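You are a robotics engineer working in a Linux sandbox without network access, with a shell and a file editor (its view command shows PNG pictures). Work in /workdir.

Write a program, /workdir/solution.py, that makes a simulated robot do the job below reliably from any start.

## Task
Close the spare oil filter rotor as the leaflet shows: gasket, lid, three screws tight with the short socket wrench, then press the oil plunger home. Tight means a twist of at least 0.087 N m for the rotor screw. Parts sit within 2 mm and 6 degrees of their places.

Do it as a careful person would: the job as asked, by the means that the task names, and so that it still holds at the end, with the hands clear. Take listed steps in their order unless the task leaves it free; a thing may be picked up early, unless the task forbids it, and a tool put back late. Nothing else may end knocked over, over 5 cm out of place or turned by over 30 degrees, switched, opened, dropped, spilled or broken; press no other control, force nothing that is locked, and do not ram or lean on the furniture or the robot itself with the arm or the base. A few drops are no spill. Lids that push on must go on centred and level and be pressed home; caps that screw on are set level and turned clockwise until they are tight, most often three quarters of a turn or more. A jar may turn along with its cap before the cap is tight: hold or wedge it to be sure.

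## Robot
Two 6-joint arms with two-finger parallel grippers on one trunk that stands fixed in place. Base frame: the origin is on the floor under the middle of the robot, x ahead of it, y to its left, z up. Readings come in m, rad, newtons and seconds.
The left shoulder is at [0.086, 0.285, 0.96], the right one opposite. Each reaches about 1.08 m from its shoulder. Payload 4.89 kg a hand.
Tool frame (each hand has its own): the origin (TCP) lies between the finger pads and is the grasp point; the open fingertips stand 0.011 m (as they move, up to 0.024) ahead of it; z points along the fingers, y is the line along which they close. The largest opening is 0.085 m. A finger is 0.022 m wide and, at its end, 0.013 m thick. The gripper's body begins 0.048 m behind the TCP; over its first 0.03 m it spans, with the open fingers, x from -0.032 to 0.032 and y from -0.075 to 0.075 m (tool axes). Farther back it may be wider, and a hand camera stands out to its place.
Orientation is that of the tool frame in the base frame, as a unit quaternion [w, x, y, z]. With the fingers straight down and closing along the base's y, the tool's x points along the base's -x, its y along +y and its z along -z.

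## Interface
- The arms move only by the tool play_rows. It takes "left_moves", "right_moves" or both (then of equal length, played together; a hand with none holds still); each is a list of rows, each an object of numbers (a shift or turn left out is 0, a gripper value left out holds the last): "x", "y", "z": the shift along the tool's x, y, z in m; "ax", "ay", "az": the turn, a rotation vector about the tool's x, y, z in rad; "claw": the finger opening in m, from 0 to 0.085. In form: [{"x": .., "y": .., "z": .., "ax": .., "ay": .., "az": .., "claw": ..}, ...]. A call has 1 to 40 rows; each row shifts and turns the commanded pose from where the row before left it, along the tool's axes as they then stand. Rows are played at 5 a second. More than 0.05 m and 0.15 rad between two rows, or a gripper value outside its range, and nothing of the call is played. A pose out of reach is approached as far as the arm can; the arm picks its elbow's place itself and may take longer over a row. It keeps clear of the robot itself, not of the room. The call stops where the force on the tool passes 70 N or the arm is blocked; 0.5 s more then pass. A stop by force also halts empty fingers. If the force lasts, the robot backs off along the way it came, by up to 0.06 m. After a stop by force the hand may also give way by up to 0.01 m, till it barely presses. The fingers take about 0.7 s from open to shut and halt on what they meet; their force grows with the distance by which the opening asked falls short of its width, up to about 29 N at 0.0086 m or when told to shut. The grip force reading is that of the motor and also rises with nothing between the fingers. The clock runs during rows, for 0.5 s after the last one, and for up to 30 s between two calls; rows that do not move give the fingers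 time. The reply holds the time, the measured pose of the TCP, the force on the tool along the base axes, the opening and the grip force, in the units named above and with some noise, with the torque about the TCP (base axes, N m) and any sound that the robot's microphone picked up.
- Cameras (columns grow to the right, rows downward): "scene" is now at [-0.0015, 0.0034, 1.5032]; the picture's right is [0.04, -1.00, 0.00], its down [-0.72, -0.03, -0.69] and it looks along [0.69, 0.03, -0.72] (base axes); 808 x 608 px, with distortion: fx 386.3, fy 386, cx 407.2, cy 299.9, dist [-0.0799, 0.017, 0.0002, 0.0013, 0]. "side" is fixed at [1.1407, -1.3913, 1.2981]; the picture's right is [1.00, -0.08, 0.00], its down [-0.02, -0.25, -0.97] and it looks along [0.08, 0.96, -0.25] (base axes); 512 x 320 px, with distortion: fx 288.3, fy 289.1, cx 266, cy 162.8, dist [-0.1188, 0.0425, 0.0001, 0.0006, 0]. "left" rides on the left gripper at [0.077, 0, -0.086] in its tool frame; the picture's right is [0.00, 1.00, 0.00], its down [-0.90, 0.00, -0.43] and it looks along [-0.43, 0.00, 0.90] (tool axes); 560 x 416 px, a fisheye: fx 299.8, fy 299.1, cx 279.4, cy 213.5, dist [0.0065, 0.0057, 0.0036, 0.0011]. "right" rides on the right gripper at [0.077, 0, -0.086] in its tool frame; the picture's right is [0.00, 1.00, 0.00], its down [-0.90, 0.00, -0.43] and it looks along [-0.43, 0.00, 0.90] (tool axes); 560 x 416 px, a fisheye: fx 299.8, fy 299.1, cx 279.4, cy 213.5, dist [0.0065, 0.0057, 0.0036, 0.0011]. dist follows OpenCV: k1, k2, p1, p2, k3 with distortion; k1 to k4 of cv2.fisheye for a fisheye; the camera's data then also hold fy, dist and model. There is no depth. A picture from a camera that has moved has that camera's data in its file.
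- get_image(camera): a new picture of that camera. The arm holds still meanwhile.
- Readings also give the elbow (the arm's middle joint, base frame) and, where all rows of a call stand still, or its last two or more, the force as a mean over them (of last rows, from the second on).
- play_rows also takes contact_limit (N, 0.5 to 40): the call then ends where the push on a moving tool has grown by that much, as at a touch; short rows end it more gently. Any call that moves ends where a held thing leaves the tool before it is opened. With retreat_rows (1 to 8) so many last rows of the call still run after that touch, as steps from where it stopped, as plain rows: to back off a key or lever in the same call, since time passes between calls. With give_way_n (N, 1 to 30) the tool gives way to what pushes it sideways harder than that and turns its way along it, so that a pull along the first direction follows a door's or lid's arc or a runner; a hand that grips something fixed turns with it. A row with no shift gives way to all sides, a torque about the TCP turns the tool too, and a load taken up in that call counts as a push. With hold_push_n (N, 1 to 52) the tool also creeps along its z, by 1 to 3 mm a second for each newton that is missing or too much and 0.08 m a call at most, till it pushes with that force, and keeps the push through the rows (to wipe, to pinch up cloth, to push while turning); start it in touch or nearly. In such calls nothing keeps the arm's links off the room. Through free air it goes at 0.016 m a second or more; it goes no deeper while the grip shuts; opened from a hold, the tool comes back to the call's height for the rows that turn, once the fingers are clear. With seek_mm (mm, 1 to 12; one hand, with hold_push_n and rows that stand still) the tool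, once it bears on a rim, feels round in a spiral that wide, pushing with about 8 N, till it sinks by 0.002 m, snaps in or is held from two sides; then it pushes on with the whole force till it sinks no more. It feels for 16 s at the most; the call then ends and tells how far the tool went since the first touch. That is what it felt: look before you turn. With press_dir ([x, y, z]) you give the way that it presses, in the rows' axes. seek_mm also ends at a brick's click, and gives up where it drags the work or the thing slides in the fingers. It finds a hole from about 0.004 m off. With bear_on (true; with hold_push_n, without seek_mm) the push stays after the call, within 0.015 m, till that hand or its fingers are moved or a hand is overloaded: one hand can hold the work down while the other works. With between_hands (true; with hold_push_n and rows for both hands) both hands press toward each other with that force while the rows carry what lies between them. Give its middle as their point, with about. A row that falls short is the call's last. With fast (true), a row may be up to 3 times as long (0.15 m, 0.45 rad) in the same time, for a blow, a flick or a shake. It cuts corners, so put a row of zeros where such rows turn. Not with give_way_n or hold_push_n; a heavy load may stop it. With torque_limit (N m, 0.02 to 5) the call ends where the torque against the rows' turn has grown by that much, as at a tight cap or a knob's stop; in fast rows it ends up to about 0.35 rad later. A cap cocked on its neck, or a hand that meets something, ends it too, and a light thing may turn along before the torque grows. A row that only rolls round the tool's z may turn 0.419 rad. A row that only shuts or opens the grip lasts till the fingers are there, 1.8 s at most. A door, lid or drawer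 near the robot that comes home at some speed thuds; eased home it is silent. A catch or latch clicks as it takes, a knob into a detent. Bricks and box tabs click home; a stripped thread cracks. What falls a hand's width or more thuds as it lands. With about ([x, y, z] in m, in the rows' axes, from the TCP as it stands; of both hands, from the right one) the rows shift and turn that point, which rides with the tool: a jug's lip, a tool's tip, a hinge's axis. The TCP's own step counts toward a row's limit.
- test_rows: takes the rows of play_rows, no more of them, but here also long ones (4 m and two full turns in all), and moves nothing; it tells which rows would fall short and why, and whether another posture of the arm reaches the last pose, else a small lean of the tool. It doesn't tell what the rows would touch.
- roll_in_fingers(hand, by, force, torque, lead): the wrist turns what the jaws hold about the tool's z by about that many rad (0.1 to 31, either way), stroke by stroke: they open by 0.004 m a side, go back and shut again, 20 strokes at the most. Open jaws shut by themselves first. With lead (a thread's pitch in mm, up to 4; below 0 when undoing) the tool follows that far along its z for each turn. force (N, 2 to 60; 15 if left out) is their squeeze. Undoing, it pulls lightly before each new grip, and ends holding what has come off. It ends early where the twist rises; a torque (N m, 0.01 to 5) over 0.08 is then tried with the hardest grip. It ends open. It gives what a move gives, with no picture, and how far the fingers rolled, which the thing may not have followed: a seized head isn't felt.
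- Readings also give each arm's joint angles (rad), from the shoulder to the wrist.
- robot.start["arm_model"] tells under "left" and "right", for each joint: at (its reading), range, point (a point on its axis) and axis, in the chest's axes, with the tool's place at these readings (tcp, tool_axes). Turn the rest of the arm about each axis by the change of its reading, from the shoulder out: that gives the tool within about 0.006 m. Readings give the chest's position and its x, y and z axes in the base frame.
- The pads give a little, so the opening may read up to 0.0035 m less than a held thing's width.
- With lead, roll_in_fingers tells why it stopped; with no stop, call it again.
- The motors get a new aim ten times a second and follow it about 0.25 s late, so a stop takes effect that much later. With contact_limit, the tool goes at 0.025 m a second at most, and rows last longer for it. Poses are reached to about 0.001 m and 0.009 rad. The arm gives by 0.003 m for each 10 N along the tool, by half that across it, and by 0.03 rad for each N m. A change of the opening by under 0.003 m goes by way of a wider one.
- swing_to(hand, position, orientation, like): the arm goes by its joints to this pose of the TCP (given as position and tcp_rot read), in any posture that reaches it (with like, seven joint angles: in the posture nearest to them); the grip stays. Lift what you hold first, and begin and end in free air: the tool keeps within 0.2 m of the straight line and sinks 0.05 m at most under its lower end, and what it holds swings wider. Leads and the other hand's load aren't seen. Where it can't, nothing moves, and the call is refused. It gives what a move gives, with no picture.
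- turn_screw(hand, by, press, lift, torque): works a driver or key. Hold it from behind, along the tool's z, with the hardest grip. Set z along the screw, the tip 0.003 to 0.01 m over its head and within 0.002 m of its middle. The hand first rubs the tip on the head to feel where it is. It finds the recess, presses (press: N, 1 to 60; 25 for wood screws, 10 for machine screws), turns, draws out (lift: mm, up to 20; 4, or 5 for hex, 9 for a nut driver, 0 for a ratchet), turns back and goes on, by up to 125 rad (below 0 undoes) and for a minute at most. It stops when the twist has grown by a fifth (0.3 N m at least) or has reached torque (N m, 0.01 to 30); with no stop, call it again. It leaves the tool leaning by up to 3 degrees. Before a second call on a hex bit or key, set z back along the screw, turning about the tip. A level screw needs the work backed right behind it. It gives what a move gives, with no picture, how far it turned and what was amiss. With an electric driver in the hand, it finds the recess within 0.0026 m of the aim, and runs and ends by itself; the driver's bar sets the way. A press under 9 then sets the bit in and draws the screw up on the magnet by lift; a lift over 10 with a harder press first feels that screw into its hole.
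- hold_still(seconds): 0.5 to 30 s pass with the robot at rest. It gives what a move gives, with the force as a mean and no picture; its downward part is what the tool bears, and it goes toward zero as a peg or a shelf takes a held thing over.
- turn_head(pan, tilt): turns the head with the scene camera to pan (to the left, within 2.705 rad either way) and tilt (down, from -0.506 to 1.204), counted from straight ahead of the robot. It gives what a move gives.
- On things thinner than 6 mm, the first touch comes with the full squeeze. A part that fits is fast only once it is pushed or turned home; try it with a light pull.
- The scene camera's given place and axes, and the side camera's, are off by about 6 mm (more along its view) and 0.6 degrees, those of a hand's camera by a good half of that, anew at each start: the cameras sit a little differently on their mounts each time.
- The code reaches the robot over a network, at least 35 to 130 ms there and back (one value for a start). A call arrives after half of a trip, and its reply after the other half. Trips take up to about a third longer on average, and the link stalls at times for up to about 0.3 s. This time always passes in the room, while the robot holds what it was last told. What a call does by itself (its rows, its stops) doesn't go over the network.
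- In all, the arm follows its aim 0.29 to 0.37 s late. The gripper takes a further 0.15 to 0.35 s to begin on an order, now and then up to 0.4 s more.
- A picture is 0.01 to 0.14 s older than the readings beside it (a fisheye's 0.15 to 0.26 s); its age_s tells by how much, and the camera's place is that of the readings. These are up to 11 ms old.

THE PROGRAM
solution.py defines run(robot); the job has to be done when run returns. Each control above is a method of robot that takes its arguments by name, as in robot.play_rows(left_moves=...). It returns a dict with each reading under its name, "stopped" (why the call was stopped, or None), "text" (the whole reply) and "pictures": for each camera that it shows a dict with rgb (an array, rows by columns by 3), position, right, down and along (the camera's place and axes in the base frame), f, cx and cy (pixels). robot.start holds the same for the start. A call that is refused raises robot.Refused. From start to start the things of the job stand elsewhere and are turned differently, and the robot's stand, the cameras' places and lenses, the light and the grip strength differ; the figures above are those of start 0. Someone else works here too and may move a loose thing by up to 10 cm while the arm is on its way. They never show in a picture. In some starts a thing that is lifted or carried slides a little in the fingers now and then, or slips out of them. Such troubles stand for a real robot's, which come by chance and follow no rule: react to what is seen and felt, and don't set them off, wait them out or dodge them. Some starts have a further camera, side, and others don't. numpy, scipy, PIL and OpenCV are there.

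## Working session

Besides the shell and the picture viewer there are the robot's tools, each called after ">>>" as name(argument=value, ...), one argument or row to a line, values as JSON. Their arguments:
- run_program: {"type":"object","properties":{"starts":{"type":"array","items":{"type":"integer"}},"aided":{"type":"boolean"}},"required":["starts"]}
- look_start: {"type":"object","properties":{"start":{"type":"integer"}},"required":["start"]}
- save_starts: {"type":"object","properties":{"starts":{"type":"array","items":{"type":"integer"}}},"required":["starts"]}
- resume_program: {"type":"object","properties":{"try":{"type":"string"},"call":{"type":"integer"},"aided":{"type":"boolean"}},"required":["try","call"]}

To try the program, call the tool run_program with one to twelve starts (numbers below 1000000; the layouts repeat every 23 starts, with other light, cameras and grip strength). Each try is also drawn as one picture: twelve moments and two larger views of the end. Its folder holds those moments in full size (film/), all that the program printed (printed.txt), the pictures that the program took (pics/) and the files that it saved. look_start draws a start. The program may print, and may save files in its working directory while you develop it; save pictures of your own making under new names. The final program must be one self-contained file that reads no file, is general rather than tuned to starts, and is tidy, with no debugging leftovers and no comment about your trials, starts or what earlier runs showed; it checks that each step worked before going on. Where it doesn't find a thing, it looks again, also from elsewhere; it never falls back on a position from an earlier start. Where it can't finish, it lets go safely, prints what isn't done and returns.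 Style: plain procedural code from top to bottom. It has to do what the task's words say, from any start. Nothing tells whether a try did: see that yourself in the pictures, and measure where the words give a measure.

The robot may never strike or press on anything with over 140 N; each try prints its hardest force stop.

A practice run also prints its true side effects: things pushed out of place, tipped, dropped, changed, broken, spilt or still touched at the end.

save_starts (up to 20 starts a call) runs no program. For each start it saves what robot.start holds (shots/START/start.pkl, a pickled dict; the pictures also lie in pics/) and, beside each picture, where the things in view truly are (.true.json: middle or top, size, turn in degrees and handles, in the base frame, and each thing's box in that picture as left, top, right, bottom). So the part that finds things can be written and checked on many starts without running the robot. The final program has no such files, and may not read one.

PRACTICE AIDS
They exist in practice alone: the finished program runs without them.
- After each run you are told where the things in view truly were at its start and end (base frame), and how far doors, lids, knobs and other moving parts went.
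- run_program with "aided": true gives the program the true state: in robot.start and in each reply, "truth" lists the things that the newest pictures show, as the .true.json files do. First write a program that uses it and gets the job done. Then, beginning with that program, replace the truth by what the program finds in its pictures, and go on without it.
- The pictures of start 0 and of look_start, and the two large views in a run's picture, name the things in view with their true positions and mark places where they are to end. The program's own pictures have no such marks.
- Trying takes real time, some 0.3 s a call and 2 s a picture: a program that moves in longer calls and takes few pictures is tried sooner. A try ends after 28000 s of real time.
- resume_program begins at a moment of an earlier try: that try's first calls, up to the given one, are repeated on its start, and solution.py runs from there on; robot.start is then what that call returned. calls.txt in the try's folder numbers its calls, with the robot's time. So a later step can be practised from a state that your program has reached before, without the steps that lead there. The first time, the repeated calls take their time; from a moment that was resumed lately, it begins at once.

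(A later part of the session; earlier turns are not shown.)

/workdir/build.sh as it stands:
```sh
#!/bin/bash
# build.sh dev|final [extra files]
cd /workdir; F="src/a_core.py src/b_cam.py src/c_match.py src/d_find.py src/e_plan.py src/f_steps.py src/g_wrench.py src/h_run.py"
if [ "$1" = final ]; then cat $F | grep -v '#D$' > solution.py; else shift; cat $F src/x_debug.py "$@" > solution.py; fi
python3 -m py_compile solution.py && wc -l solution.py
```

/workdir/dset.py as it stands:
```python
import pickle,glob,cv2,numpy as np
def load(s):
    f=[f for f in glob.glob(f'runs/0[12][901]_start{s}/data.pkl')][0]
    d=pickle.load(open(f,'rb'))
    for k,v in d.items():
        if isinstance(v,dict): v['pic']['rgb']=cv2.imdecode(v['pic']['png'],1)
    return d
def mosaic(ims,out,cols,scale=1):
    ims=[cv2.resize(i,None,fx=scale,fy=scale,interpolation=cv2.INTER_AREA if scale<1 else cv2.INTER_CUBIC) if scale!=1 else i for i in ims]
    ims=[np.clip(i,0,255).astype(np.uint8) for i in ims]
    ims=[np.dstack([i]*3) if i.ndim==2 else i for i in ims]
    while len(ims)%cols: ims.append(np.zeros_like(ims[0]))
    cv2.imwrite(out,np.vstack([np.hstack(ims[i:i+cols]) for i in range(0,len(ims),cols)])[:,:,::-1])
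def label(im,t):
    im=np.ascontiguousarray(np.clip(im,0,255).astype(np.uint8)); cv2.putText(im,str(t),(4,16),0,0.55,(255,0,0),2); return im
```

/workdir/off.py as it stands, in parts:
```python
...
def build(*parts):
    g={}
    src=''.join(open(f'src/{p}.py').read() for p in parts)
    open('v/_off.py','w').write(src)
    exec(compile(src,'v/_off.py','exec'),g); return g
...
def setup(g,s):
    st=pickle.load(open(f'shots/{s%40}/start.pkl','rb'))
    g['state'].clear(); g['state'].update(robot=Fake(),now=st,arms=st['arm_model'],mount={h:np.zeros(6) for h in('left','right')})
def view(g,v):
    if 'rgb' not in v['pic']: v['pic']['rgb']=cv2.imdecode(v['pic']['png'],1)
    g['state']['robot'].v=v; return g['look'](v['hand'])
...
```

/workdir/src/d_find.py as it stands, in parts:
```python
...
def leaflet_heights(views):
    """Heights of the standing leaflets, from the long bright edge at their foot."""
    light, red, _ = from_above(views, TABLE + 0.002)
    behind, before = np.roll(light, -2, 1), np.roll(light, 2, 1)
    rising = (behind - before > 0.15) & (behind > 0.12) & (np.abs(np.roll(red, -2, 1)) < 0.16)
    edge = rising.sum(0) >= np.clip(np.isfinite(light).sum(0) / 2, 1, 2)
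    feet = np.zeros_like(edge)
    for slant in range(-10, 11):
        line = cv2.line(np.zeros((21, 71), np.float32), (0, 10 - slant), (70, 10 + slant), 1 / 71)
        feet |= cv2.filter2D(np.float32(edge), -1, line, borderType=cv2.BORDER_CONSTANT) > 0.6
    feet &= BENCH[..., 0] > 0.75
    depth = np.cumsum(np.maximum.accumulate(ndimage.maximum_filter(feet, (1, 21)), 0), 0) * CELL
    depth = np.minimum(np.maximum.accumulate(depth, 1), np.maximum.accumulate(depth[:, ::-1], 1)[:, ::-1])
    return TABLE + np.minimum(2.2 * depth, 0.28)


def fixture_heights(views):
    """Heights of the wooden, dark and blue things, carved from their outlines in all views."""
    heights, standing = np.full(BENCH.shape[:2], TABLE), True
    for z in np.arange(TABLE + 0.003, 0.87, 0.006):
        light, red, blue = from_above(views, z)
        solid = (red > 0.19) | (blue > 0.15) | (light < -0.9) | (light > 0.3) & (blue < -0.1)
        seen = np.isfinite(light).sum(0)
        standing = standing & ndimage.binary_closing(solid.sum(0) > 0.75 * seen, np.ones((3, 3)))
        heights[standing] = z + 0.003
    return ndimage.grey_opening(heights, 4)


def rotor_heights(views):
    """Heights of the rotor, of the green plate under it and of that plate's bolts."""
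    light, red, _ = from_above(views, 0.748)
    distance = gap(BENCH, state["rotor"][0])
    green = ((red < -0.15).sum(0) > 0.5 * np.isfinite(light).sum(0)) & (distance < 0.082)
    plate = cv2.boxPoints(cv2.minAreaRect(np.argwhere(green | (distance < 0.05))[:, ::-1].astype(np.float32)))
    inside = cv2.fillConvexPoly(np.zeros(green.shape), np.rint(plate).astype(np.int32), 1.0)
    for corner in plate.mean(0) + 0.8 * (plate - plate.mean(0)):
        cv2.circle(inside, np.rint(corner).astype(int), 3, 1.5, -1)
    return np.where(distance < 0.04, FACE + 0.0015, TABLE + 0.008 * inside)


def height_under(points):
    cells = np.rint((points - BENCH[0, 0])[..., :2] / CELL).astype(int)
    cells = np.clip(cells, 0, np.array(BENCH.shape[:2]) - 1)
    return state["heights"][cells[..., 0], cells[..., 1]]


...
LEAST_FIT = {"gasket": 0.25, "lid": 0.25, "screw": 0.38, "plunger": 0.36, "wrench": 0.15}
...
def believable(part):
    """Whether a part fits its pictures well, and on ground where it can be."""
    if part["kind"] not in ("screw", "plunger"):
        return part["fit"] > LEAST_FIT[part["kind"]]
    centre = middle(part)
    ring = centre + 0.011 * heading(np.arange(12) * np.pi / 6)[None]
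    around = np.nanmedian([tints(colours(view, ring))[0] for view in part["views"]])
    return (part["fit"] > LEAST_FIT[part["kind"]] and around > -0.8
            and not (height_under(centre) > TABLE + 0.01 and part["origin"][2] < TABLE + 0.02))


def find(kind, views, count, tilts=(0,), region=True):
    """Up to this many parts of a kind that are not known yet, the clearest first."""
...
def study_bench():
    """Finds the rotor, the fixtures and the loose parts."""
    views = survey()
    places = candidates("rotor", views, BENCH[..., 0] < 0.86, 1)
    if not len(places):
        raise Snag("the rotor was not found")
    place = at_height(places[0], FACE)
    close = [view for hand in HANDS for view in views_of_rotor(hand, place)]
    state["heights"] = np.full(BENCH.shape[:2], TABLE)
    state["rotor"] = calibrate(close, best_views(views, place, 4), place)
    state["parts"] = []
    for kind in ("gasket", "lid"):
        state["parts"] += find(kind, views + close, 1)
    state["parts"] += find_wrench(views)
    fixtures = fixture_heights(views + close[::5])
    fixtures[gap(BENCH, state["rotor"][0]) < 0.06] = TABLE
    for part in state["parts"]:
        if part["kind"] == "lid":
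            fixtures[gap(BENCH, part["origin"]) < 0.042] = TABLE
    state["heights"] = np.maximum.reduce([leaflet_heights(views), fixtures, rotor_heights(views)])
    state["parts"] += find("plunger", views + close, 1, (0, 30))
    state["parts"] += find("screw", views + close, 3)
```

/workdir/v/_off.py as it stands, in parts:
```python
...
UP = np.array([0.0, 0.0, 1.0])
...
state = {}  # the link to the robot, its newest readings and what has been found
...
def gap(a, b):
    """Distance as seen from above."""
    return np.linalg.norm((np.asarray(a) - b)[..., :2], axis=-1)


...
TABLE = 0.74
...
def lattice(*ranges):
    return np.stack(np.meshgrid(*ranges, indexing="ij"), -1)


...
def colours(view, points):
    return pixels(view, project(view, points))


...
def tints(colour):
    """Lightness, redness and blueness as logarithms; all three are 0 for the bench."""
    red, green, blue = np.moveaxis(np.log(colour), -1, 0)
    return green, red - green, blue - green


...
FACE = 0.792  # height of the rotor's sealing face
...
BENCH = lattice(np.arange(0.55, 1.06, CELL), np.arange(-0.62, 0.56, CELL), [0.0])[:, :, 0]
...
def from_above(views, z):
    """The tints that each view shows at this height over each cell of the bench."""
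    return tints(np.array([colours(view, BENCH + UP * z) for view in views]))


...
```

View /workdir/v/a.png

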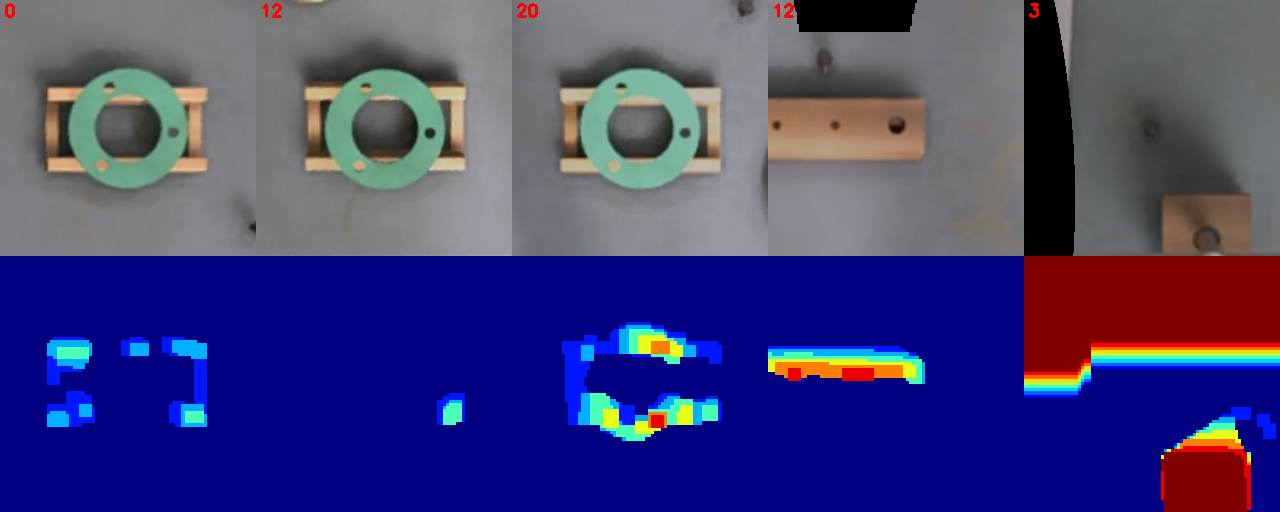

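```bash
cd /workdir; cat > t19.py <<'EOF'
from off import *
np.set_printoptions(precision=2,suppress=True,linewidth=200)
g=build('a_core','b_cam','c_match','d_find','e_plan'); g['note']=lambda *a,**k:0
globals().update({k:v for k,v in g.items() if not k.startswith('__')})
ST={**pickle.load(open('v/study0.pkl','rb')),**pickle.load(open('v/study1.pkl','rb'))}
for s in range(0,23):
    d=dset.load(s); setup(g,s); state.update(ST[s],held={}); o=state['rotor'][0]
    V=[view(g,d[f'sur{i}']) for i in range(8)]
    rack=o+[-0.068,-0.19,-0.03]+lattice(np.arange(-0.01,0.011,0.004),np.arange(-0.03,0.03,0.004),[0.0])[:,:,0]
    gk=state['parts'][0]['origin']; rail=gk+lattice([-0.022,0.022],[-0.046,-0.042,0.042,0.046],[0.0])[:,:,0]
    T=lambda P:np.array([np.nanmedian(tints(colours(v,P)),(1,2)) for v in V])
    a=T(rack); b=T(rail)
    L,R,B=from_above(V,TABLE); m=np.nanmedian(R,0); free=(ndimage.maximum_filter(state['heights'],15)<=TABLE)&(BENCH[...,0]>0.64)&(np.abs(BENCH[...,1])<0.45)
    for p in state['parts']: free&=gap(BENCH,p['origin'])>0.07
    print(s,'rack',np.nanmedian(a,0),'red range',np.nanmin(a[:,1]).round(2),'rail',np.nanmedian(b,0),'bench red pct',np.nanpercentile(m[free],[99,99.8]))
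EOF
python3 -W ignore t19.py
```

```text
0 rack [ 0.02  0.3  -0.26] red range 0.12 rail [ 0.35  0.23 -0.31] bench red pct [0.09 0.11]
1 rack [ 0.04  0.27 -0.19] red range 0.25 rail [ 0.32  0.17 -0.26] bench red pct [0.08 0.09]
2 rack [ 0.04  0.28 -0.25] red range 0.22 rail [ 0.36  0.19 -0.27] bench red pct [0.08 0.1 ]
3 rack [ 0.03  0.33 -0.27] red range 0.24 rail [ 0.41  0.26 -0.3 ] bench red pct [0.11 0.14]
4 rack [ 0.03  0.3  -0.28] red range 0.18 rail [ 0.35  0.25 -0.32] bench red pct [0.09 0.11]
5 rack [-0.01  0.33 -0.28] red range 0.21 rail [ 0.36  0.24 -0.31] bench red pct [0.09 0.11]
6 rack [ 0.03  0.33 -0.26] red range 0.24 rail [ 0.38  0.27 -0.3 ] bench red pct [0.11 0.13]
7 rack [ 0.06  0.3  -0.24] red range 0.17 rail [ 0.38  0.22 -0.28] bench red pct [0.1  0.13]
8 rack [ 0.08  0.28 -0.28] red range 0.26 rail [ 0.38  0.14 -0.22] bench red pct [0.12 0.15]
9 rack [-0.05  0.3  -0.28] red range 0.27 rail [ 0.36  0.16 -0.25] bench red pct [0.1  0.13]
10 rack [-0.05  0.34 -0.35] red range 0.33 rail [ 0.36  0.29 -0.35] bench red pct [0.1  0.17]
11 rack [ 0.03  0.28 -0.2 ] red range 0.24 rail [ 0.35  0.14 -0.25] bench red pct [0.08 0.1 ]
12 rack [ 0.06  0.27 -0.27] red range 0.2 rail [ 0.28  0.12 -0.29] bench red pct [0.08 0.1 ]
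13 rack [ 0.03  0.26 -0.18] red range 0.25 rail [ 0.36  0.24 -0.31] bench red pct [0.1 0.2]
14 rack [ 0.01  0.26 -0.24] red range 0.23 rail [ 0.35  0.12 -0.22] bench red pct [0.08 0.1 ]
15 rack [ 0.03  0.28 -0.2 ] red range 0.21 rail [ 0.4   0.26 -0.29] bench red pct [0.1  0.14]
16 rack [-0.01  0.3  -0.25] red range 0.22 rail [ 0.36  0.24 -0.32] bench red pct [0.19 0.42]
17 rack [ 0.05  0.31 -0.27] red range 0.21 rail [ 0.42  0.23 -0.28] bench red pct [0.12 0.16]
18 rack [-0.03  0.29 -0.25] red range 0.24 rail [ 0.33  0.2  -0.27] bench red pct [0.11 0.14]
19 rack [ 0.02  0.32 -0.28] red range 0.22 rail [ 0.34  0.24 -0.31] bench red pct [0.09 0.11]
20 rack [-0.02  0.31 -0.27] red range 0.26 rail [ 0.44  0.06 -0.2 ] bench red pct [0.11 0.14]
21 rack [ 0.02  0.3  -0.24] red range 0.24 rail [ 0.36  0.26 -0.29] bench red pct [0.12 0.14]
22 rack [ 0.14  0.26 -0.17] red range 0.19 rail [ 0.41  0.24 -0.28] bench red pct [0.1  0.13]
```

```bash
cd /workdir; python3 - <<'EOF'
p='src/d_find.py'; s=open(p).read()
s=s.replace('''    depth = np.minimum(np.maximum.accumulate(depth, 1), np.maximum.accumulate(depth[:, ::-1], 1)[:, ::-1])
    return TABLE + np.minimum(2.2 * depth, 0.28)''','''    return TABLE + np.minimum(2.1 * ndimage.grey_closing(depth, (1, 45)), 0.28)''')
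s=s.replace("solid = (red > 0.19) | (blue > 0.15)","solid = (red - blue > 0.3) | (blue > 0.15)")
i=s.index('def rotor_heights'); j=s.index('def height_under')
s=s[:i]+'''def rectangle_round(cells):
    """The cells of the smallest rectangle round these cells, and its corners."""
    corners = cv2.boxPoints(cv2.minAreaRect(np.argwhere(cells)[:, ::-1].astype(np.float32)))
    return cv2.fillConvexPoly(np.zeros(cells.shape), np.rint(corners).astype(np.int32), 1.0), corners


def rotor_heights(views):
    """Heights of the rotor, of the green plate under it and of that plate's bolts."""
    light, red, _ = from_above(views, 0.748)
    distance = gap(BENCH, state["rotor"][0])
    green = ((red < -0.15).sum(0) > 0.5 * np.isfinite(light).sum(0)) & (distance < 0.082)
    plate, corners = rectangle_round(green | (distance < 0.05))
    for corner in corners.mean(0) + 0.8 * (corners - corners.mean(0)):
        cv2.circle(plate, np.rint(corner).astype(int), 3, 1.5, -1)
    return np.where(distance < 0.04, FACE + 0.0015, TABLE + 0.008 * plate)


def stand_heights(views, gasket):
    """Heights of the pale wooden stand that the gasket lies on."""
    light, red, blue = from_above(views, gasket["origin"][2])
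    distance = gap(BENCH, gasket["origin"])
    pale = ((light > 0.15) & (red > 0.0) & (blue < -0.1)).sum(0) > 0.6 * np.isfinite(light).sum(0)
    stand = pale & (distance < 0.058) | (distance < 0.02)
    return TABLE + (gasket["origin"][2] - TABLE) * rectangle_round(stand)[0]


'''+s[j:]
i=s.index('    fixtures = fixture_heights(views + close'); j=s.index('    state["parts"] += find("plunger"')
s=s[:i]+'''    fixtures = fixture_heights(views + close[::5])
    fixtures[gap(BENCH, state["rotor"][0]) < 0.06] = TABLE
    for part in state["parts"]:
        if part["kind"] == "lid":
            fixtures[gap(BENCH, part["origin"]) < 0.044] = TABLE
        if part["kind"] == "gasket":
            near = gap(BENCH, part["origin"]) < 0.058
            fixtures[near] = stand_heights(views, part)[near]
    state["heights"] = np.maximum.reduce([leaflet_heights(views), fixtures, rotor_heights(views)])
'''+s[j:]
s=s.replace('''    around = np.nanmedian([tints(colours(view, ring))[0] for view in part["views"]])
    return (part["fit"] > LEAST_FIT[part["kind"]] and around > -0.8
''','''    light, red, blue = np.nanmedian(tints(np.vstack([colours(view, ring) for view in part["views"]])), (1, 2))
    return (part["fit"] > LEAST_FIT[part["kind"]] and light > -0.8 and red - blue < 0.35
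''')
open(p,'w').write(s)
EOF
cat > t20.py <<'EOF'
from off import *
g=build('a_core','b_cam','c_match','d_find','e_plan'); g['note']=lambda *a,**k:0
globals().update({k:v for k,v in g.items() if not k.startswith('__')})
ST={**pickle.load(open('v/study0.pkl','rb')),**pickle.load(open('v/study1.pkl','rb'))}; ims=[]
for s in range(23):
    d=dset.load(s); setup(g,s); state.update(ST[s],held={})
    V=[view(g,d[f'sur{i}']) for i in range(8)]
    im=np.nan_to_num(np.nanmedian([colours(v,BENCH+TABLE*UP) for v in V],0))*110; im=np.clip(im,0,255).astype(np.uint8).copy(); h=state['heights']
    for lv,col in ((0.744,(0,0,255)),(0.758,(255,0,0))):
        cv2.drawContours(im,cv2.findContours(np.uint8(h>lv),cv2.RETR_LIST,cv2.CHAIN_APPROX_NONE)[0],-1,col,1)
    ims.append(label(im[205:15:-1,550:60:-1],s))
mosaic(ims,'v/a.png',3)
EOF
export OMP_NUM_THREADS=1; (python3 -W ignore t15.py 0 > v/o0.txt 2>&1 & sleep 2; python3 -W ignore t15.py 1 > v/o1.txt 2>&1; wait); cat v/o0.txt v/o1.txt | awk '{print $1,$7,$8,$9,$10,$11,$12}' | tr '\n' ';'; python3 -W ignore t20.py; python3 -W ignore t17.py | head -23
```

```text
0 s0.60/0.3 s0.58/0.4 s0.56/0.5 [0.00 0.47] [0.00;2 s0.63/0.5 s0.59/0.3 s0.52/0.7 [0.00 0.43] [0.00;4 s0.68/0.6 s0.60/0.4 s0.59/0.6 [0.00 0.38] [0.00;6 s0.62/0.5 s0.57/0.6 s0.55/0.8 [0.00 0.50] [0.00;8 s0.69/0.4 s0.68/0.9 s0.62/0.4 [0.00 0.43] [0.00;10 s0.56/0.6 s0.52/0.5 s0.47/1.1 [0.00 0.42] [0.00;12 s0.59/0.2 s0.56/0.8 s0.53/0.5 [0.00 0.61] [0.00;14 s0.63/0.5 s0.62/0.3 s0.53/0.5 [0.00 0.43] [0.00;16 s0.61/1.4 s0.45/0.5 s0.39/0.7 [0.00 0.44] [0.00;18 s0.62/0.2 s0.62/0.5 s0.61/0.5 [0.00 0.48] [0.00;20 s0.63/0.7 s0.55/0.8 s0.53/0.5 [0.00 0.43] [0.00;22 s0.64/0.4 s0.60/0.6 s0.50/0.2 [0.00 0.49] [0.00;1 s0.62/0.5 s0.61/0.2 s0.59/0.6 [0.00 0.48] [0.00;3 s0.57/0.6 s0.53/0.2 s0.52/0.6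 [0.00 0.51] [0.00;5 s0.59/0.3 s0.59/0.3 s0.54/0.4 [0.00 0.44] [0.00;7 s0.60/0.5 s0.57/0.3 s0.55/0.7 [0.00 0.43] [0.00;9 s0.63/0.4 s0.60/0.8 s0.58/0.7 [0.00 0.47] [0.00;11 s0.61/0.2 s0.57/0.6 s0.57/0.5 [0.00 0.47] [0.00;13 s0.63/0.8 s0.61/0.4 s0.58/0.3 [0.00 0.38] [0.00;15 s0.64/0.7 s0.62/0.6 s0.58/0.4 [0.00 0.49] [0.00;17 s0.64/0.6 s0.61/0.4 s0.60/0.6 [0.00 0.46] [0.00;19 s0.61/0.3 s0.57/0.8 s0.52/0.8 [0.38 0.56] [0.00;21 s0.64/0.5 s0.56/0.7 s0.47/0.5 [0.00 0.49] [0.00;0 gL11y-95 lL32 sL29 sL27 sR4p14 wR36 pR11 7.2
1 gL11y84 lL37 sL37 sR34 sL12 wR31 pR14 5.0
2 gL11y-94 lL76 sL18 sR4p14 sL14 wR42 pR17 8.2
3 gL10y-95 lL54 sR16 sR14 sR16p-29 wR36 pR12 7.6
4 gL10y84 lL27 sL25 sR34 sR14 wR37 pL13 6.9
5 gL10y-95 lL48 sL16 sR28 sR13 wR42 pR18 6.8
6 gL10y-94 lL40 sR13 sL15 sL13 wR42 pR4 7.7
7 gL10y-94 lL42 sR34 sR7 sL15 wR36 pR76 6.2
8 gL11y-94 lL63 sR23 sL20 sR50 wR36 pR14 5.8
9 gL11y-94 lL26 sR20 sL6p14 sL15 wR36 pR12 7.3
10 gL11y85 lL59 sL14 sL14 sR7 wR42 pL15 8.5
11 gL11y-94 lL26 sR14 sL24 sL14 wR42 pR16 7.3
12 gL12y85 lL49 sL14 sR11 sL41 wR36 pL16 7.4
13 gL11y-94 lL37 sL20 sL13 sL36 wR30 pR14p14 6.3
14 gL10y-94 lL76 sL12 sR16 sL18 wR42 pR9 7.6
15 gL10y-94 lL28 sR10 sR12 sR16 wR42 pR43 7.1
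16 gL9y84 lL41 sR12 sL12 sL18 wR36 pL10p-14 7.4
17 gL11y-94 lL23 sR22 sR12 sR15 wR42 pR14 8.5
18 gL10y-96 lL46 sR8p14 sR13 sL10 wR36 pL31 6.6
19 gL10y85 lL58 sR9 sR14 sL30 wR42 pL20 6.1
20 gL10y-95 lL32 sR45 sR8p14 sR13 wR42 pR14 7.4
21 gL11y-94 lL47 sR12 sR14 sR15p14 wR42 pL13p14 7.6
22 gL11y-94 lL49 sR38 sR10 sR17 wR36 pR22 5.6
```

View /workdir/v/a.png

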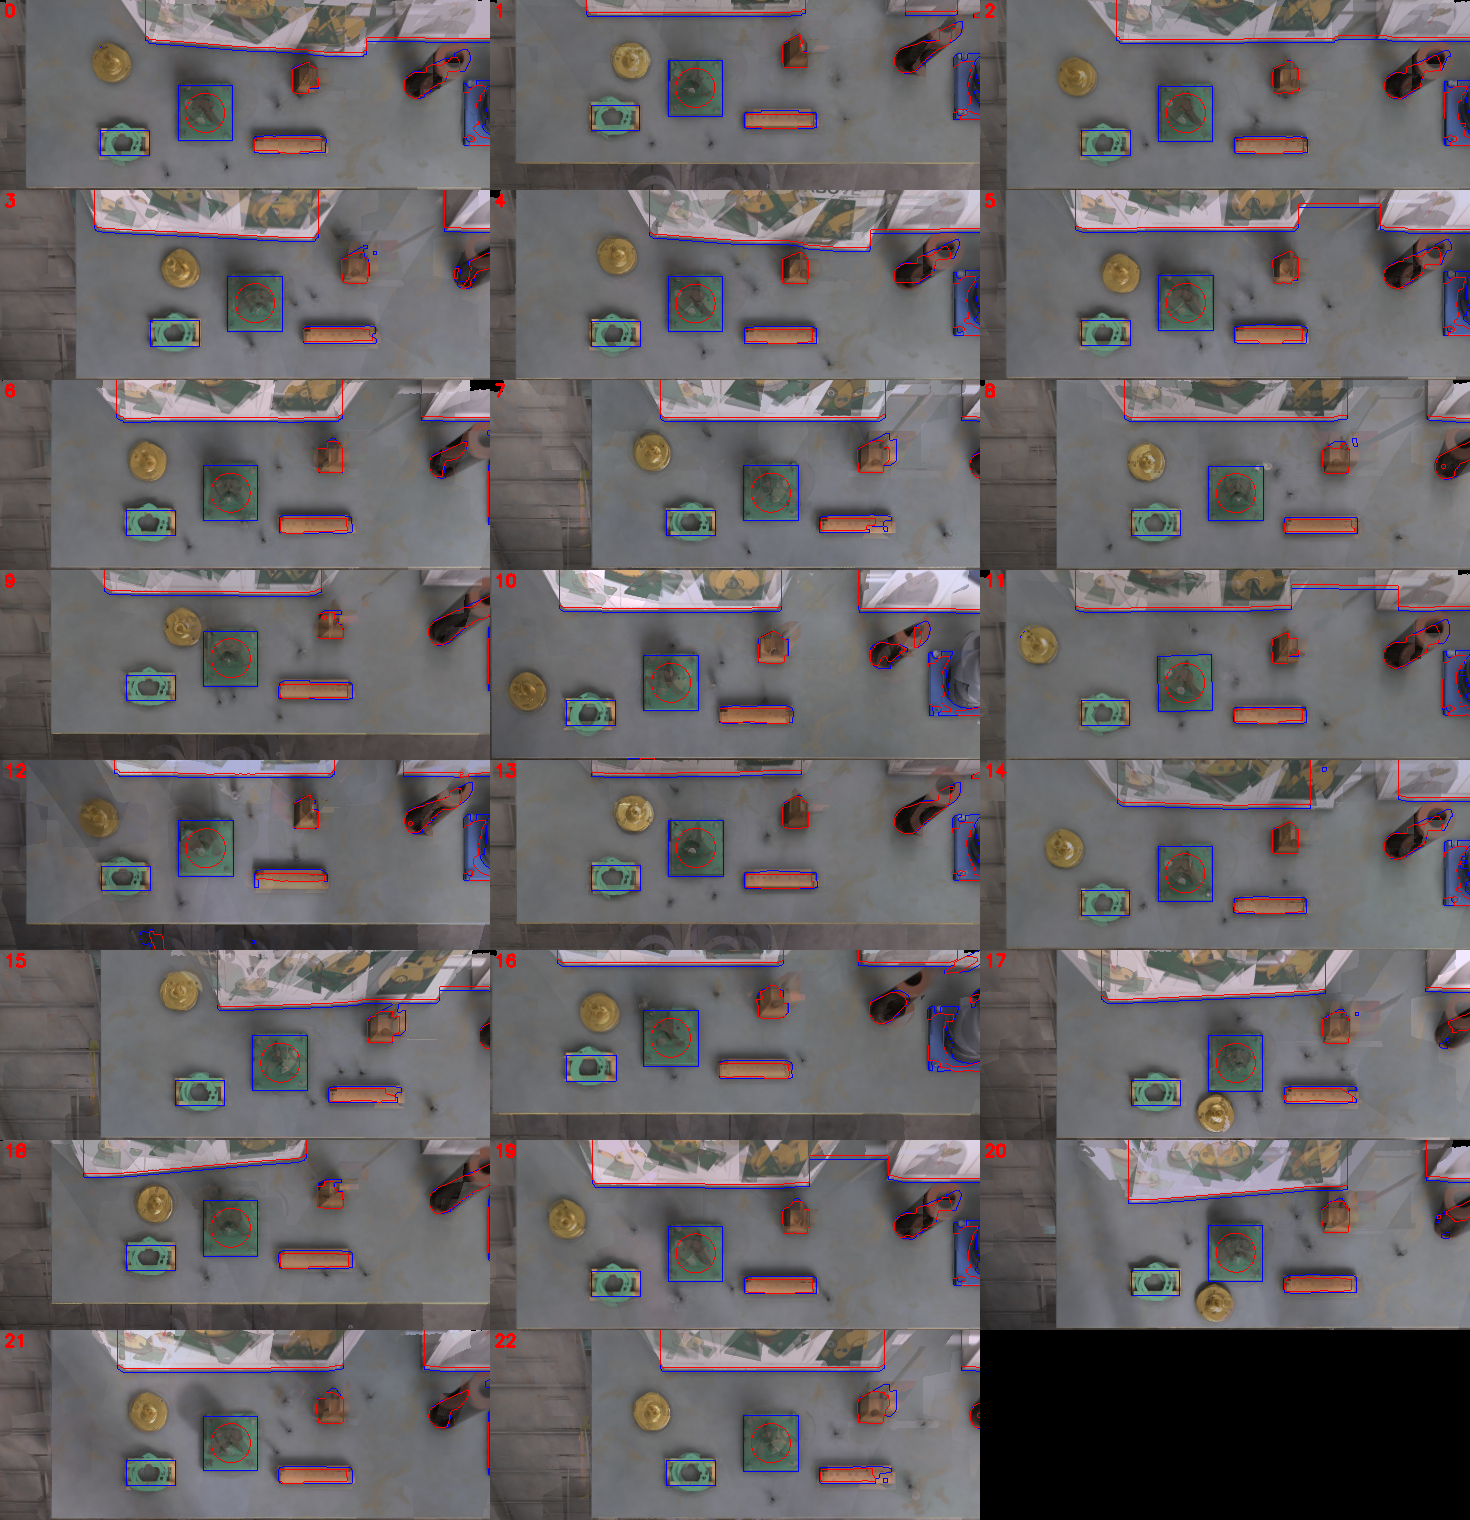

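```bash
cd /workdir; ./build.sh dev
```

```text
1386 solution.py
```

>>> run_program(
  starts=[0,1,2,3],
  aided=true,
)

```text
start 0: the program ran to its end; ended at 550 s after 361 calls; force stops 2, the hardest at 74 N; side effects: none; picture: runs/023_start0/film.png
truly, at the start (base frame, m): rotor gasket middle [0.675, 0.23, 0.753], turned -65.0 degrees; rotor lid middle [0.83, 0.254, 0.752], turned -74.0 degrees; rotor screw middle [0.613, 0.144, 0.748], turned -158.0 degrees; rotor screw middle [0.764, -0.12, 0.748], turned 34.0 degrees; rotor screw middle [0.627, 0.026, 0.748], turned 7.0 degrees; oil plunger middle [0.747, -0.076, 0.751], turned -95.0 degrees; short socket wrench middle [0.8, -0.13, 0.807], turned 0.0 degrees
truly, at the end (base frame, m): rotor gasket middle [0.736, 0.07, 0.793], turned 30.0 degrees; rotor lid middle [0.736, 0.069, 0.8], turned -89.0 degrees; rotor screw middle [0.615, 0.15, 0.748], turned -74.0 degrees; rotor screw middle [0.721, 0.094, 0.8], turned -26.0 degrees; rotor screw middle [0.763, 0.07, 0.8], turned 48.0 degrees; oil plunger middle [0.747, -0.076, 0.751], turned -95.0 degrees; wing nut middle [0.735, -0.52, 0.851], turned -90.0 degrees; air cleaner cover middle [0.735, -0.52, 0.814], turned -90.0 degrees; clogged air filter middle [0.79, -0.355, 0.775], turned -90.0 degrees; short socket wrench middle [0.8, -0.13, 0.807], turned 0.0 degrees; red scrap tray middle [0.735, -0.705, 0.756], turned -90.0 degrees; air cleaner leaflet middle [0.976, -0.52, 0.873], turned -90.0 degrees
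not done: fit_screw
4 snags

start 1: the program ran to its end; ended at 458 s after 324 calls; force stops 1, the hardest at 70 N; side effects: none; picture: runs/023_start1/film.png
truly, at the start (base frame, m): rotor gasket middle [0.725, 0.23, 0.753], turned -65.0 degrees; rotor lid middle [0.837, 0.197, 0.752], turned 107.0 degrees; rotor screw middle [0.722, -0.229, 0.748], turned -81.0 degrees; rotor screw middle [0.674, 0.038, 0.748], turned 143.0 degrees; rotor screw middle [0.674, 0.155, 0.748], turned -30.0 degrees; oil plunger middle [0.802, -0.216, 0.751], turned -108.0 degrees; short socket wrench middle [0.85, -0.13, 0.807], turned 0.0 degrees; clogged air filter middle [0.84, -0.355, 0.775], turned -90.0 degrees
truly, at the end (base frame, m): rotor gasket middle [0.785, 0.07, 0.793], turned 150.0 degrees; rotor lid middle [0.785, 0.07, 0.8], turned 150.0 degrees; rotor screw middle [0.813, 0.07, 0.8], turned -24.0 degrees; rotor screw middle [0.771, 0.046, 0.8], turned -162.0 degrees; rotor screw middle [0.717, 0.13, 0.745], turned 46.0 degrees; oil plunger middle [0.802, -0.216, 0.751], turned -108.0 degrees; wing nut middle [0.785, -0.52, 0.851], turned -90.0 degrees; air cleaner cover middle [0.785, -0.52, 0.814], turned -90.0 degrees; short socket wrench middle [0.85, -0.13, 0.807], turned 0.0 degrees; oil filter leaflet middle [1.026, 0.07, 0.873], turned -90.0 degrees; clogged air filter middle [0.84, -0.355, 0.775], turned -90.0 degrees; red scrap tray middle [0.785, -0.705, 0.756], turned -90.0 degrees; air cleaner leaflet middle [1.026, -0.52, 0.873], turned -90.0 degrees
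se(hand), height))
    ~~~~^^^^^^^^^^^^^^^^^^^^^^^^^^^^^^^^^^^^^^^^^^
  File "solution.py", line 178, in move
    move_both({hand: (position, axes)}, claw)
    ~~~~~~~~~^^^^^^^^^^^^^^^^^^^^^^^^^^^^^^^^
  File "solution.py", line 174, in move_both
    raise Snag(reply["stopped"])
<run_path>.Snag: stopped in row 3 (left hand): the held thing left the tool; the commanded pose is now the measured one

3 snags

start 2: the program ran to its end; ended at 1441 s after 914 calls; force stops 0; side effects: none; picture: runs/023_start2/film.png
truly, at the start (base frame, m): rotor gasket middle [0.675, 0.23, 0.753], turned -65.0 degrees; rotor lid middle [0.804, 0.284, 0.752], turned -92.0 degrees; rotor screw middle [0.672, 0.149, 0.748], turned -121.0 degrees; oil plunger middle [0.717, -0.072, 0.751], turned 164.0 degrees; short socket wrench middle [0.8, -0.13, 0.807], turned 0.0 degrees; clogged air filter middle [0.79, -0.355, 0.775], turned -90.0 degrees
truly, at the end (base frame, m): rotor gasket middle [0.735, 0.07, 0.793], turned 30.0 degrees; rotor lid middle [0.735, 0.071, 0.8], turned -91.0 degrees; rotor screw middle [0.721, 0.046, 0.796], turned -107.0 degrees; rotor screw middle [0.763, 0.07, 0.796], turned 34.0 degrees; rotor screw middle [0.721, 0.094, 0.796], turned 66.0 degrees; oil plunger middle [0.717, -0.072, 0.751], turned 164.0 degrees; wing nut middle [0.735, -0.52, 0.851], turned -90.0 degrees; air cleaner cover middle [0.735, -0.52, 0.814], turned -90.0 degrees; clogged air filter middle [0.79, -0.355, 0.775], turned -90.0 degrees; red scrap tray middle [0.735, -0.705, 0.756], turned -90.0 degrees; air cleaner leaflet middle [0.976, -0.52, 0.873], turned -90.0 degrees; short socket wrench middle [0.808, -0.098, 0.788], turned -11.0 degrees
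not done: tighten_screws
4 snags

start 3: the program ran to its end; ended at 1598 s after 1021 calls; force stops 0; side effects: none; picture: runs/023_start3/film.png
truly, at the start (base frame, m): rotor gasket middle [0.675, 0.13, 0.753], turned -65.0 degrees; rotor lid middle [0.801, 0.117, 0.752], turned -84.0 degrees; rotor screw middle [0.746, -0.147, 0.748], turned -56.0 degrees; rotor screw middle [0.731, -0.11, 0.748], turned 94.0 degrees; oil plunger middle [0.651, -0.025, 0.751], turned 24.0 degrees; short socket wrench middle [0.8, -0.23, 0.807], turned 0.0 degrees; clogged air filter middle [0.79, -0.455, 0.775], turned -90.0 degrees; wing nut middle [0.735, -0.62, 0.851], turned -90.0 degrees; air cleaner cover middle [0.735, -0.62, 0.814], turned -90.0 degrees; oil filter leaflet middle [0.966, 0.065, 0.873], turned -93.0 degrees
truly, at the end (base frame, m): rotor gasket middle [0.734, -0.03, 0.793], turned 28.0 degrees; rotor lid middle [0.734, -0.03, 0.8], turned -90.0 degrees; rotor screw middle [0.721, -0.006, 0.796], turned -32.0 degrees; rotor screw middle [0.721, -0.054, 0.796], turned -28.0 degrees; rotor screw middle [0.763, -0.03, 0.796], turned -35.0 degrees; oil plunger middle [0.651, -0.025, 0.751], turned 24.0 degrees; wing nut middle [0.735, -0.62, 0.851], turned -90.0 degrees; clogged air filter middle [0.79, -0.455, 0.775], turned -90.0 degrees; air cleaner cover middle [0.735, -0.62, 0.814], turned -90.0 degrees; short socket wrench middle [0.87, -0.253, 0.747], turned 53.0 degrees; air cleaner leaflet middle [0.976, -0.62, 0.873], turned -90.0 degrees
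not done: tighten_screws
5 snags
```

```bash
cd /workdir; grep -v candidate runs/023_start0/log.txt | cut -c1-190 | grep -v " settle " | head -90; grep " settle " runs/023_start*/log.txt | awk '{print $5}' | sort -n | uniq -c | tr '\n' ' '
```

```text
56s/119 [c39 p18] calibrate 41 0.1974
80s/185 [c49 p21] rotor [0.735,0.0707,0.792] -0.0505 [('g', 0.44), ('l', 0.69), ('w', 0.34), ('p', 0.65), ('s', 0.6), ('s', 0.59), ('s', 0.55)]
80s/185 [c49 p21] done study_bench
80s/185 [c49 p21] plan gasket left room 11.0 tool [0.07,1.0,0.0] [0.0,0.0,-1.0]
100s/204 [c52 p22] still_there gasket [0.01,-0.21] 0.56
100s/205 [c52 p22] check gasket before truth-est [-0.08,-0.33,0.25] tilt 0 yaw -65.0 25.5 [0.675,0.23,0.753]
119s/232 [c64 p23] in hand gasket level [0.64,0.93,0.0] [-0.0,-0.0,-0.52] 0.506
119s/232 [c64 p23] in hand gasket free [0.72,0.9,0.0] [-0.0,-0.0,-0.52] 0.482
119s/232 [c64 p23] check gasket in hand truth-est [0.37,-1.25,0.15] tilt 0 yaw 30.0 119.7 [0.736,0.072,0.82]
135s/257 [c78 p24] laid gasket [-0.46,-0.09] 0.57 0.64 0.7
135s/257 [c78 p24] check gasket laid truth-est [0.43,-0.61,0.25] tilt 0 yaw 30.0 120.5 [0.735,0.07,0.793]
135s/257 [c78 p24] done fit_gasket
135s/257 [c78 p24] plan lid left room 37.4 tool [-0.96,-0.27,0.0] [0.0,0.0,-1.0]
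140s/265 [c82 p25] still_there lid [0.1,0.0] 0.63
140s/267 [c82 p25] check lid before truth-est [-0.23,-0.54,0.25] tilt 0 yaw -74.0 15.7 [0.83,0.254,0.752]
161s/295 [c96 p26] in hand lid level [-0.55,0.66,0.0] [-0.0,-0.0,-0.06] 0.446
161s/295 [c96 p26] in hand lid free [-0.5,0.66,0.0] [-0.0,-0.0,-0.06] 0.42
161s/295 [c96 p26] check lid in hand truth-est [0.13,-0.57,-0.13] tilt 0 yaw -90.0 -0.2 [0.736,0.07,0.824]
169s/310 [c101 p26] stopped stopped in row 9 (left hand): the force on the tool changed by as much as was asked; the commanded pose now li
169s/310 [c101 p26] lid down [0.35,-0.43,0.3]
171s/319 [c104 p27] laid lid [1.3,-0.66] 0.11 0.62 1.5
171s/319 [c104 p27] check lid laid truth-est [-0.33,-1.05,0.25] tilt 0 yaw -90.0 0.1 [0.736,0.069,0.8]
171s/319 [c104 p27] done fit_lid
171s/320 [c104 p27] plan screw left room 27.2 tool [-0.97,0.26,0.0] [0.0,0.0,-1.0]
171s/321 [c104 p27] plan screw left room 29.1 tool [-0.87,0.5,0.0] [0.0,0.0,-1.0]
171s/323 [c104 p27] plan screw right room 4.5 tool [-0.97,0.0,-0.25] [0.25,0.0,-0.97]
180s/332 [c108 p28] still_there screw [0.17,-0.3] 0.62
180s/332 [c108 p28] check screw before truth-est [0.29,-1.01,0.15] tilt 0 yaw -158.0 0.0 [0.613,0.144,0.748]
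202s/358 [c124 p29] snapshot screw in hand
202s/358 [c124 p29] check screw held truth-est [1.45,0.16,-2.25] tilt 16 yaw -137.0 -0.1 [0.764,0.071,0.818]
212s/385 [c133 p29] stopped stopped in row 4 (left hand): the force on the tool changed by as much as was asked; the commanded pose now li
212s/385 [c133 p29] insert 0 0 [0.34,0.16,7.0]
222s/403 [c141 p29] stopped stopped in row 3 (left hand): the force on the tool changed by as much as was asked; the commanded pose now li
222s/403 [c141 p29] insert 1 0 [-1.26,0.06,6.9]
231s/424 [c149 p29] stopped stopped in row 3 (left hand): the force on the tool changed by as much as was asked; the commanded pose now li
231s/424 [c149 p29] insert -1 0 [1.44,-0.34,6.9]
242s/445 [c158 p29] stopped stopped in row 4 (left hand): the force on the tool changed by as much as was asked; the commanded pose now li
242s/445 [c158 p29] insert 0 1 [0.14,-1.24,6.6]
251s/464 [c166 p29] stopped stopped in row 5 (left hand): the force on the tool changed by as much as was asked; the commanded pose now li
251s/464 [c166 p29] insert 0 -1 [0.34,0.66,7.0]
257s/476 [c171 p29] stopped stopped in row 4 (left hand): the force on the tool changed by as much as was asked; the commanded pose now li
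257s/476 [c171 p29] insert 2 0 [-1.56,0.06,7.0]
264s/491 [c177 p29] stopped stopped in row 4 (left hand): the force on the tool changed by as much as was asked; the commanded pose now li
264s/491 [c177 p29] insert -2 0 [1.64,-0.34,7.1]
270s/502 [c182 p29] stopped stopped in row 3 (left hand): the force on the tool changed by as much as was asked; the commanded pose now li
270s/502 [c182 p29] insert 3 0 [-2.56,0.56,7.1]
276s/515 [c187 p29] stopped stopped in row 3 (left hand): the force on the tool changed by as much as was asked; the commanded pose now li
276s/515 [c187 p29] insert -3 0 [2.84,-1.14,7.0]
277s/518 [c188 p29] SNAG fit_screw the hole was not found
288s/532 [c193 p29] stopped stopped in row 21 (left hand): the force on the tool changed by as much as was asked; the commanded pose now l
293s/537 [c196 p29] plan screw left room 29.1 tool [-0.87,0.5,0.0] [0.0,0.0,-1.0]
293s/539 [c196 p29] plan screw right room 4.5 tool [-0.97,0.0,-0.25] [0.25,0.0,-0.97]
299s/547 [c199 p30] still_there screw [0.13,-0.06] 0.65
299s/547 [c199 p30] check screw before truth-est [0.33,-0.78,0.15] tilt 0 yaw 7.0 0.0 [0.627,0.026,0.748]
317s/568 [c212 p31] snapshot screw in hand
317s/568 [c212 p31] check screw held truth-est [0.9,0.25,0.35] tilt 0 yaw 22.0 14.9 [0.762,0.072,0.819]
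321s/577 [c214 p31] stopped stopped in row 10 (left hand): the force on the tool changed by as much as was asked; the commanded pose now l
321s/577 [c214 p31] insert 0 0 [0.07,0.56,1.0]
323s/582 [c217 p32] snapshot screw set
323s/582 [c217 p32] check screw set truth-est [-0.03,-0.68,0.15] tilt 0 yaw 48.0 14.9 [0.763,0.07,0.8]
323s/582 [c217 p32] done fit_screw
323s/584 [c217 p32] plan screw right room 4.5 tool [-0.97,0.0,-0.25] [0.25,0.0,-0.97]
331s/593 [c221 p33] still_there screw [0.39,-0.18] 0.41
331s/593 [c221 p33] check screw before truth-est [0.08,-0.46,0.15] tilt 0 yaw 34.0 0.0 [0.764,-0.12,0.748]
353s/618 [c236 p34] snapshot screw in hand
353s/618 [c236 p34] check screw held truth-est [-0.0,0.33,0.35] tilt 1 yaw -24.0 -60.1 [0.721,0.096,0.821]
357s/623 [c239 p34] stopped stopped in row 6 (right hand): the force on the tool changed by as much as was asked; the commanded pose now l
357s/623 [c239 p34] insert 0 0 [0.29,-0.43,4.49]
358s/625 [c240 p34] stopped stopped in row 2 (right hand): the held thing left the tool; the commanded pose is now the measured one
358s/625 [c240 p34] SNAG fit_screw stopped in row 2 (right hand): the held thing left the tool; the commanded pose is now the measured one
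377s/653 [c253 p37] search screw [0.6226,0.139,0.74] [0.0,0.0,1.0] 0.6181
377s/653 [c253 p37] plan screw left room 26.0 tool [-0.97,0.26,0.0] [0.0,0.0,-1.0]
385s/662 [c256 p38] still_there screw [-3.63,2.21] 0.32
385s/662 [c256 p38] check screw before truth-est [-3.55,2.84,-3.85] tilt 70 yaw -138.0 0.0 [0.619,0.142,0.744]
402s/679 [c269 p38] missed screw 0.0
419s/703 [c280 p41] search screw [0.6142,0.1487,0.7471] [0.69,-0.69,-0.19] 0.6448
419s/703 [c280 p41] plan screw left room 27.8 tool [-0.69,0.69,0.19] [-0.13,0.13,-0.98]
426s/711 [c283 p42] still_there screw [-0.11,0.37] 0.58
426s/711 [c283 p42] check screw before truth-est [-0.26,0.18,-1.3] tilt 71 yaw -136.0 137.3 [0.62,0.143,0.744]
448s/736 [c298 p43] snapshot handover
457s/747 [c305 p43] handed over 0.0084
463s/759 [c308 p44] snapshot screw in hand
463s/759 [c308 p44] check screw held truth-est [0.08,-0.83,-0.56] tilt 5 yaw 149.0 -120.0 [0.721,0.096,0.818]
472s/774 [c316 p44] stopped stopped in row 2 (right hand): the force on the tool passed its limit at 74 N (the readings are from after the
472s/774 [c316 p44] SNAG fit_screw stopped in row 2 (right hand): the force on the tool passed its limit at 74 N (the readings are from after the stop); the commanded pose is now the measure
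485s/793 [c321 p44] stopped stopped in row 20 (right hand): the force on the tool changed by as much as was asked; the commanded pose now 
503s/820 [c333 p47] search screw [0.6154,0.1483,0.74] [0.0,0.0,1.0] 0.5543
503s/821 [c333 p47] plan screw left room 23.0 tool [-0.97,0.26,0.0] [0.0,0.0,-1.0]
511s/830 [c336 p48] still_there screw [-0.41,0.28] 0.63
511s/830 [c336 p48] check screw before truth-est [-0.22,-0.47,0.15] tilt 0 yaw -90.0 0.0 [0.615,0.148,0.748]
     10 0      13 1      25 2      27 3      20 4      24 5      22 6      14 7      14 8      10 9 
```

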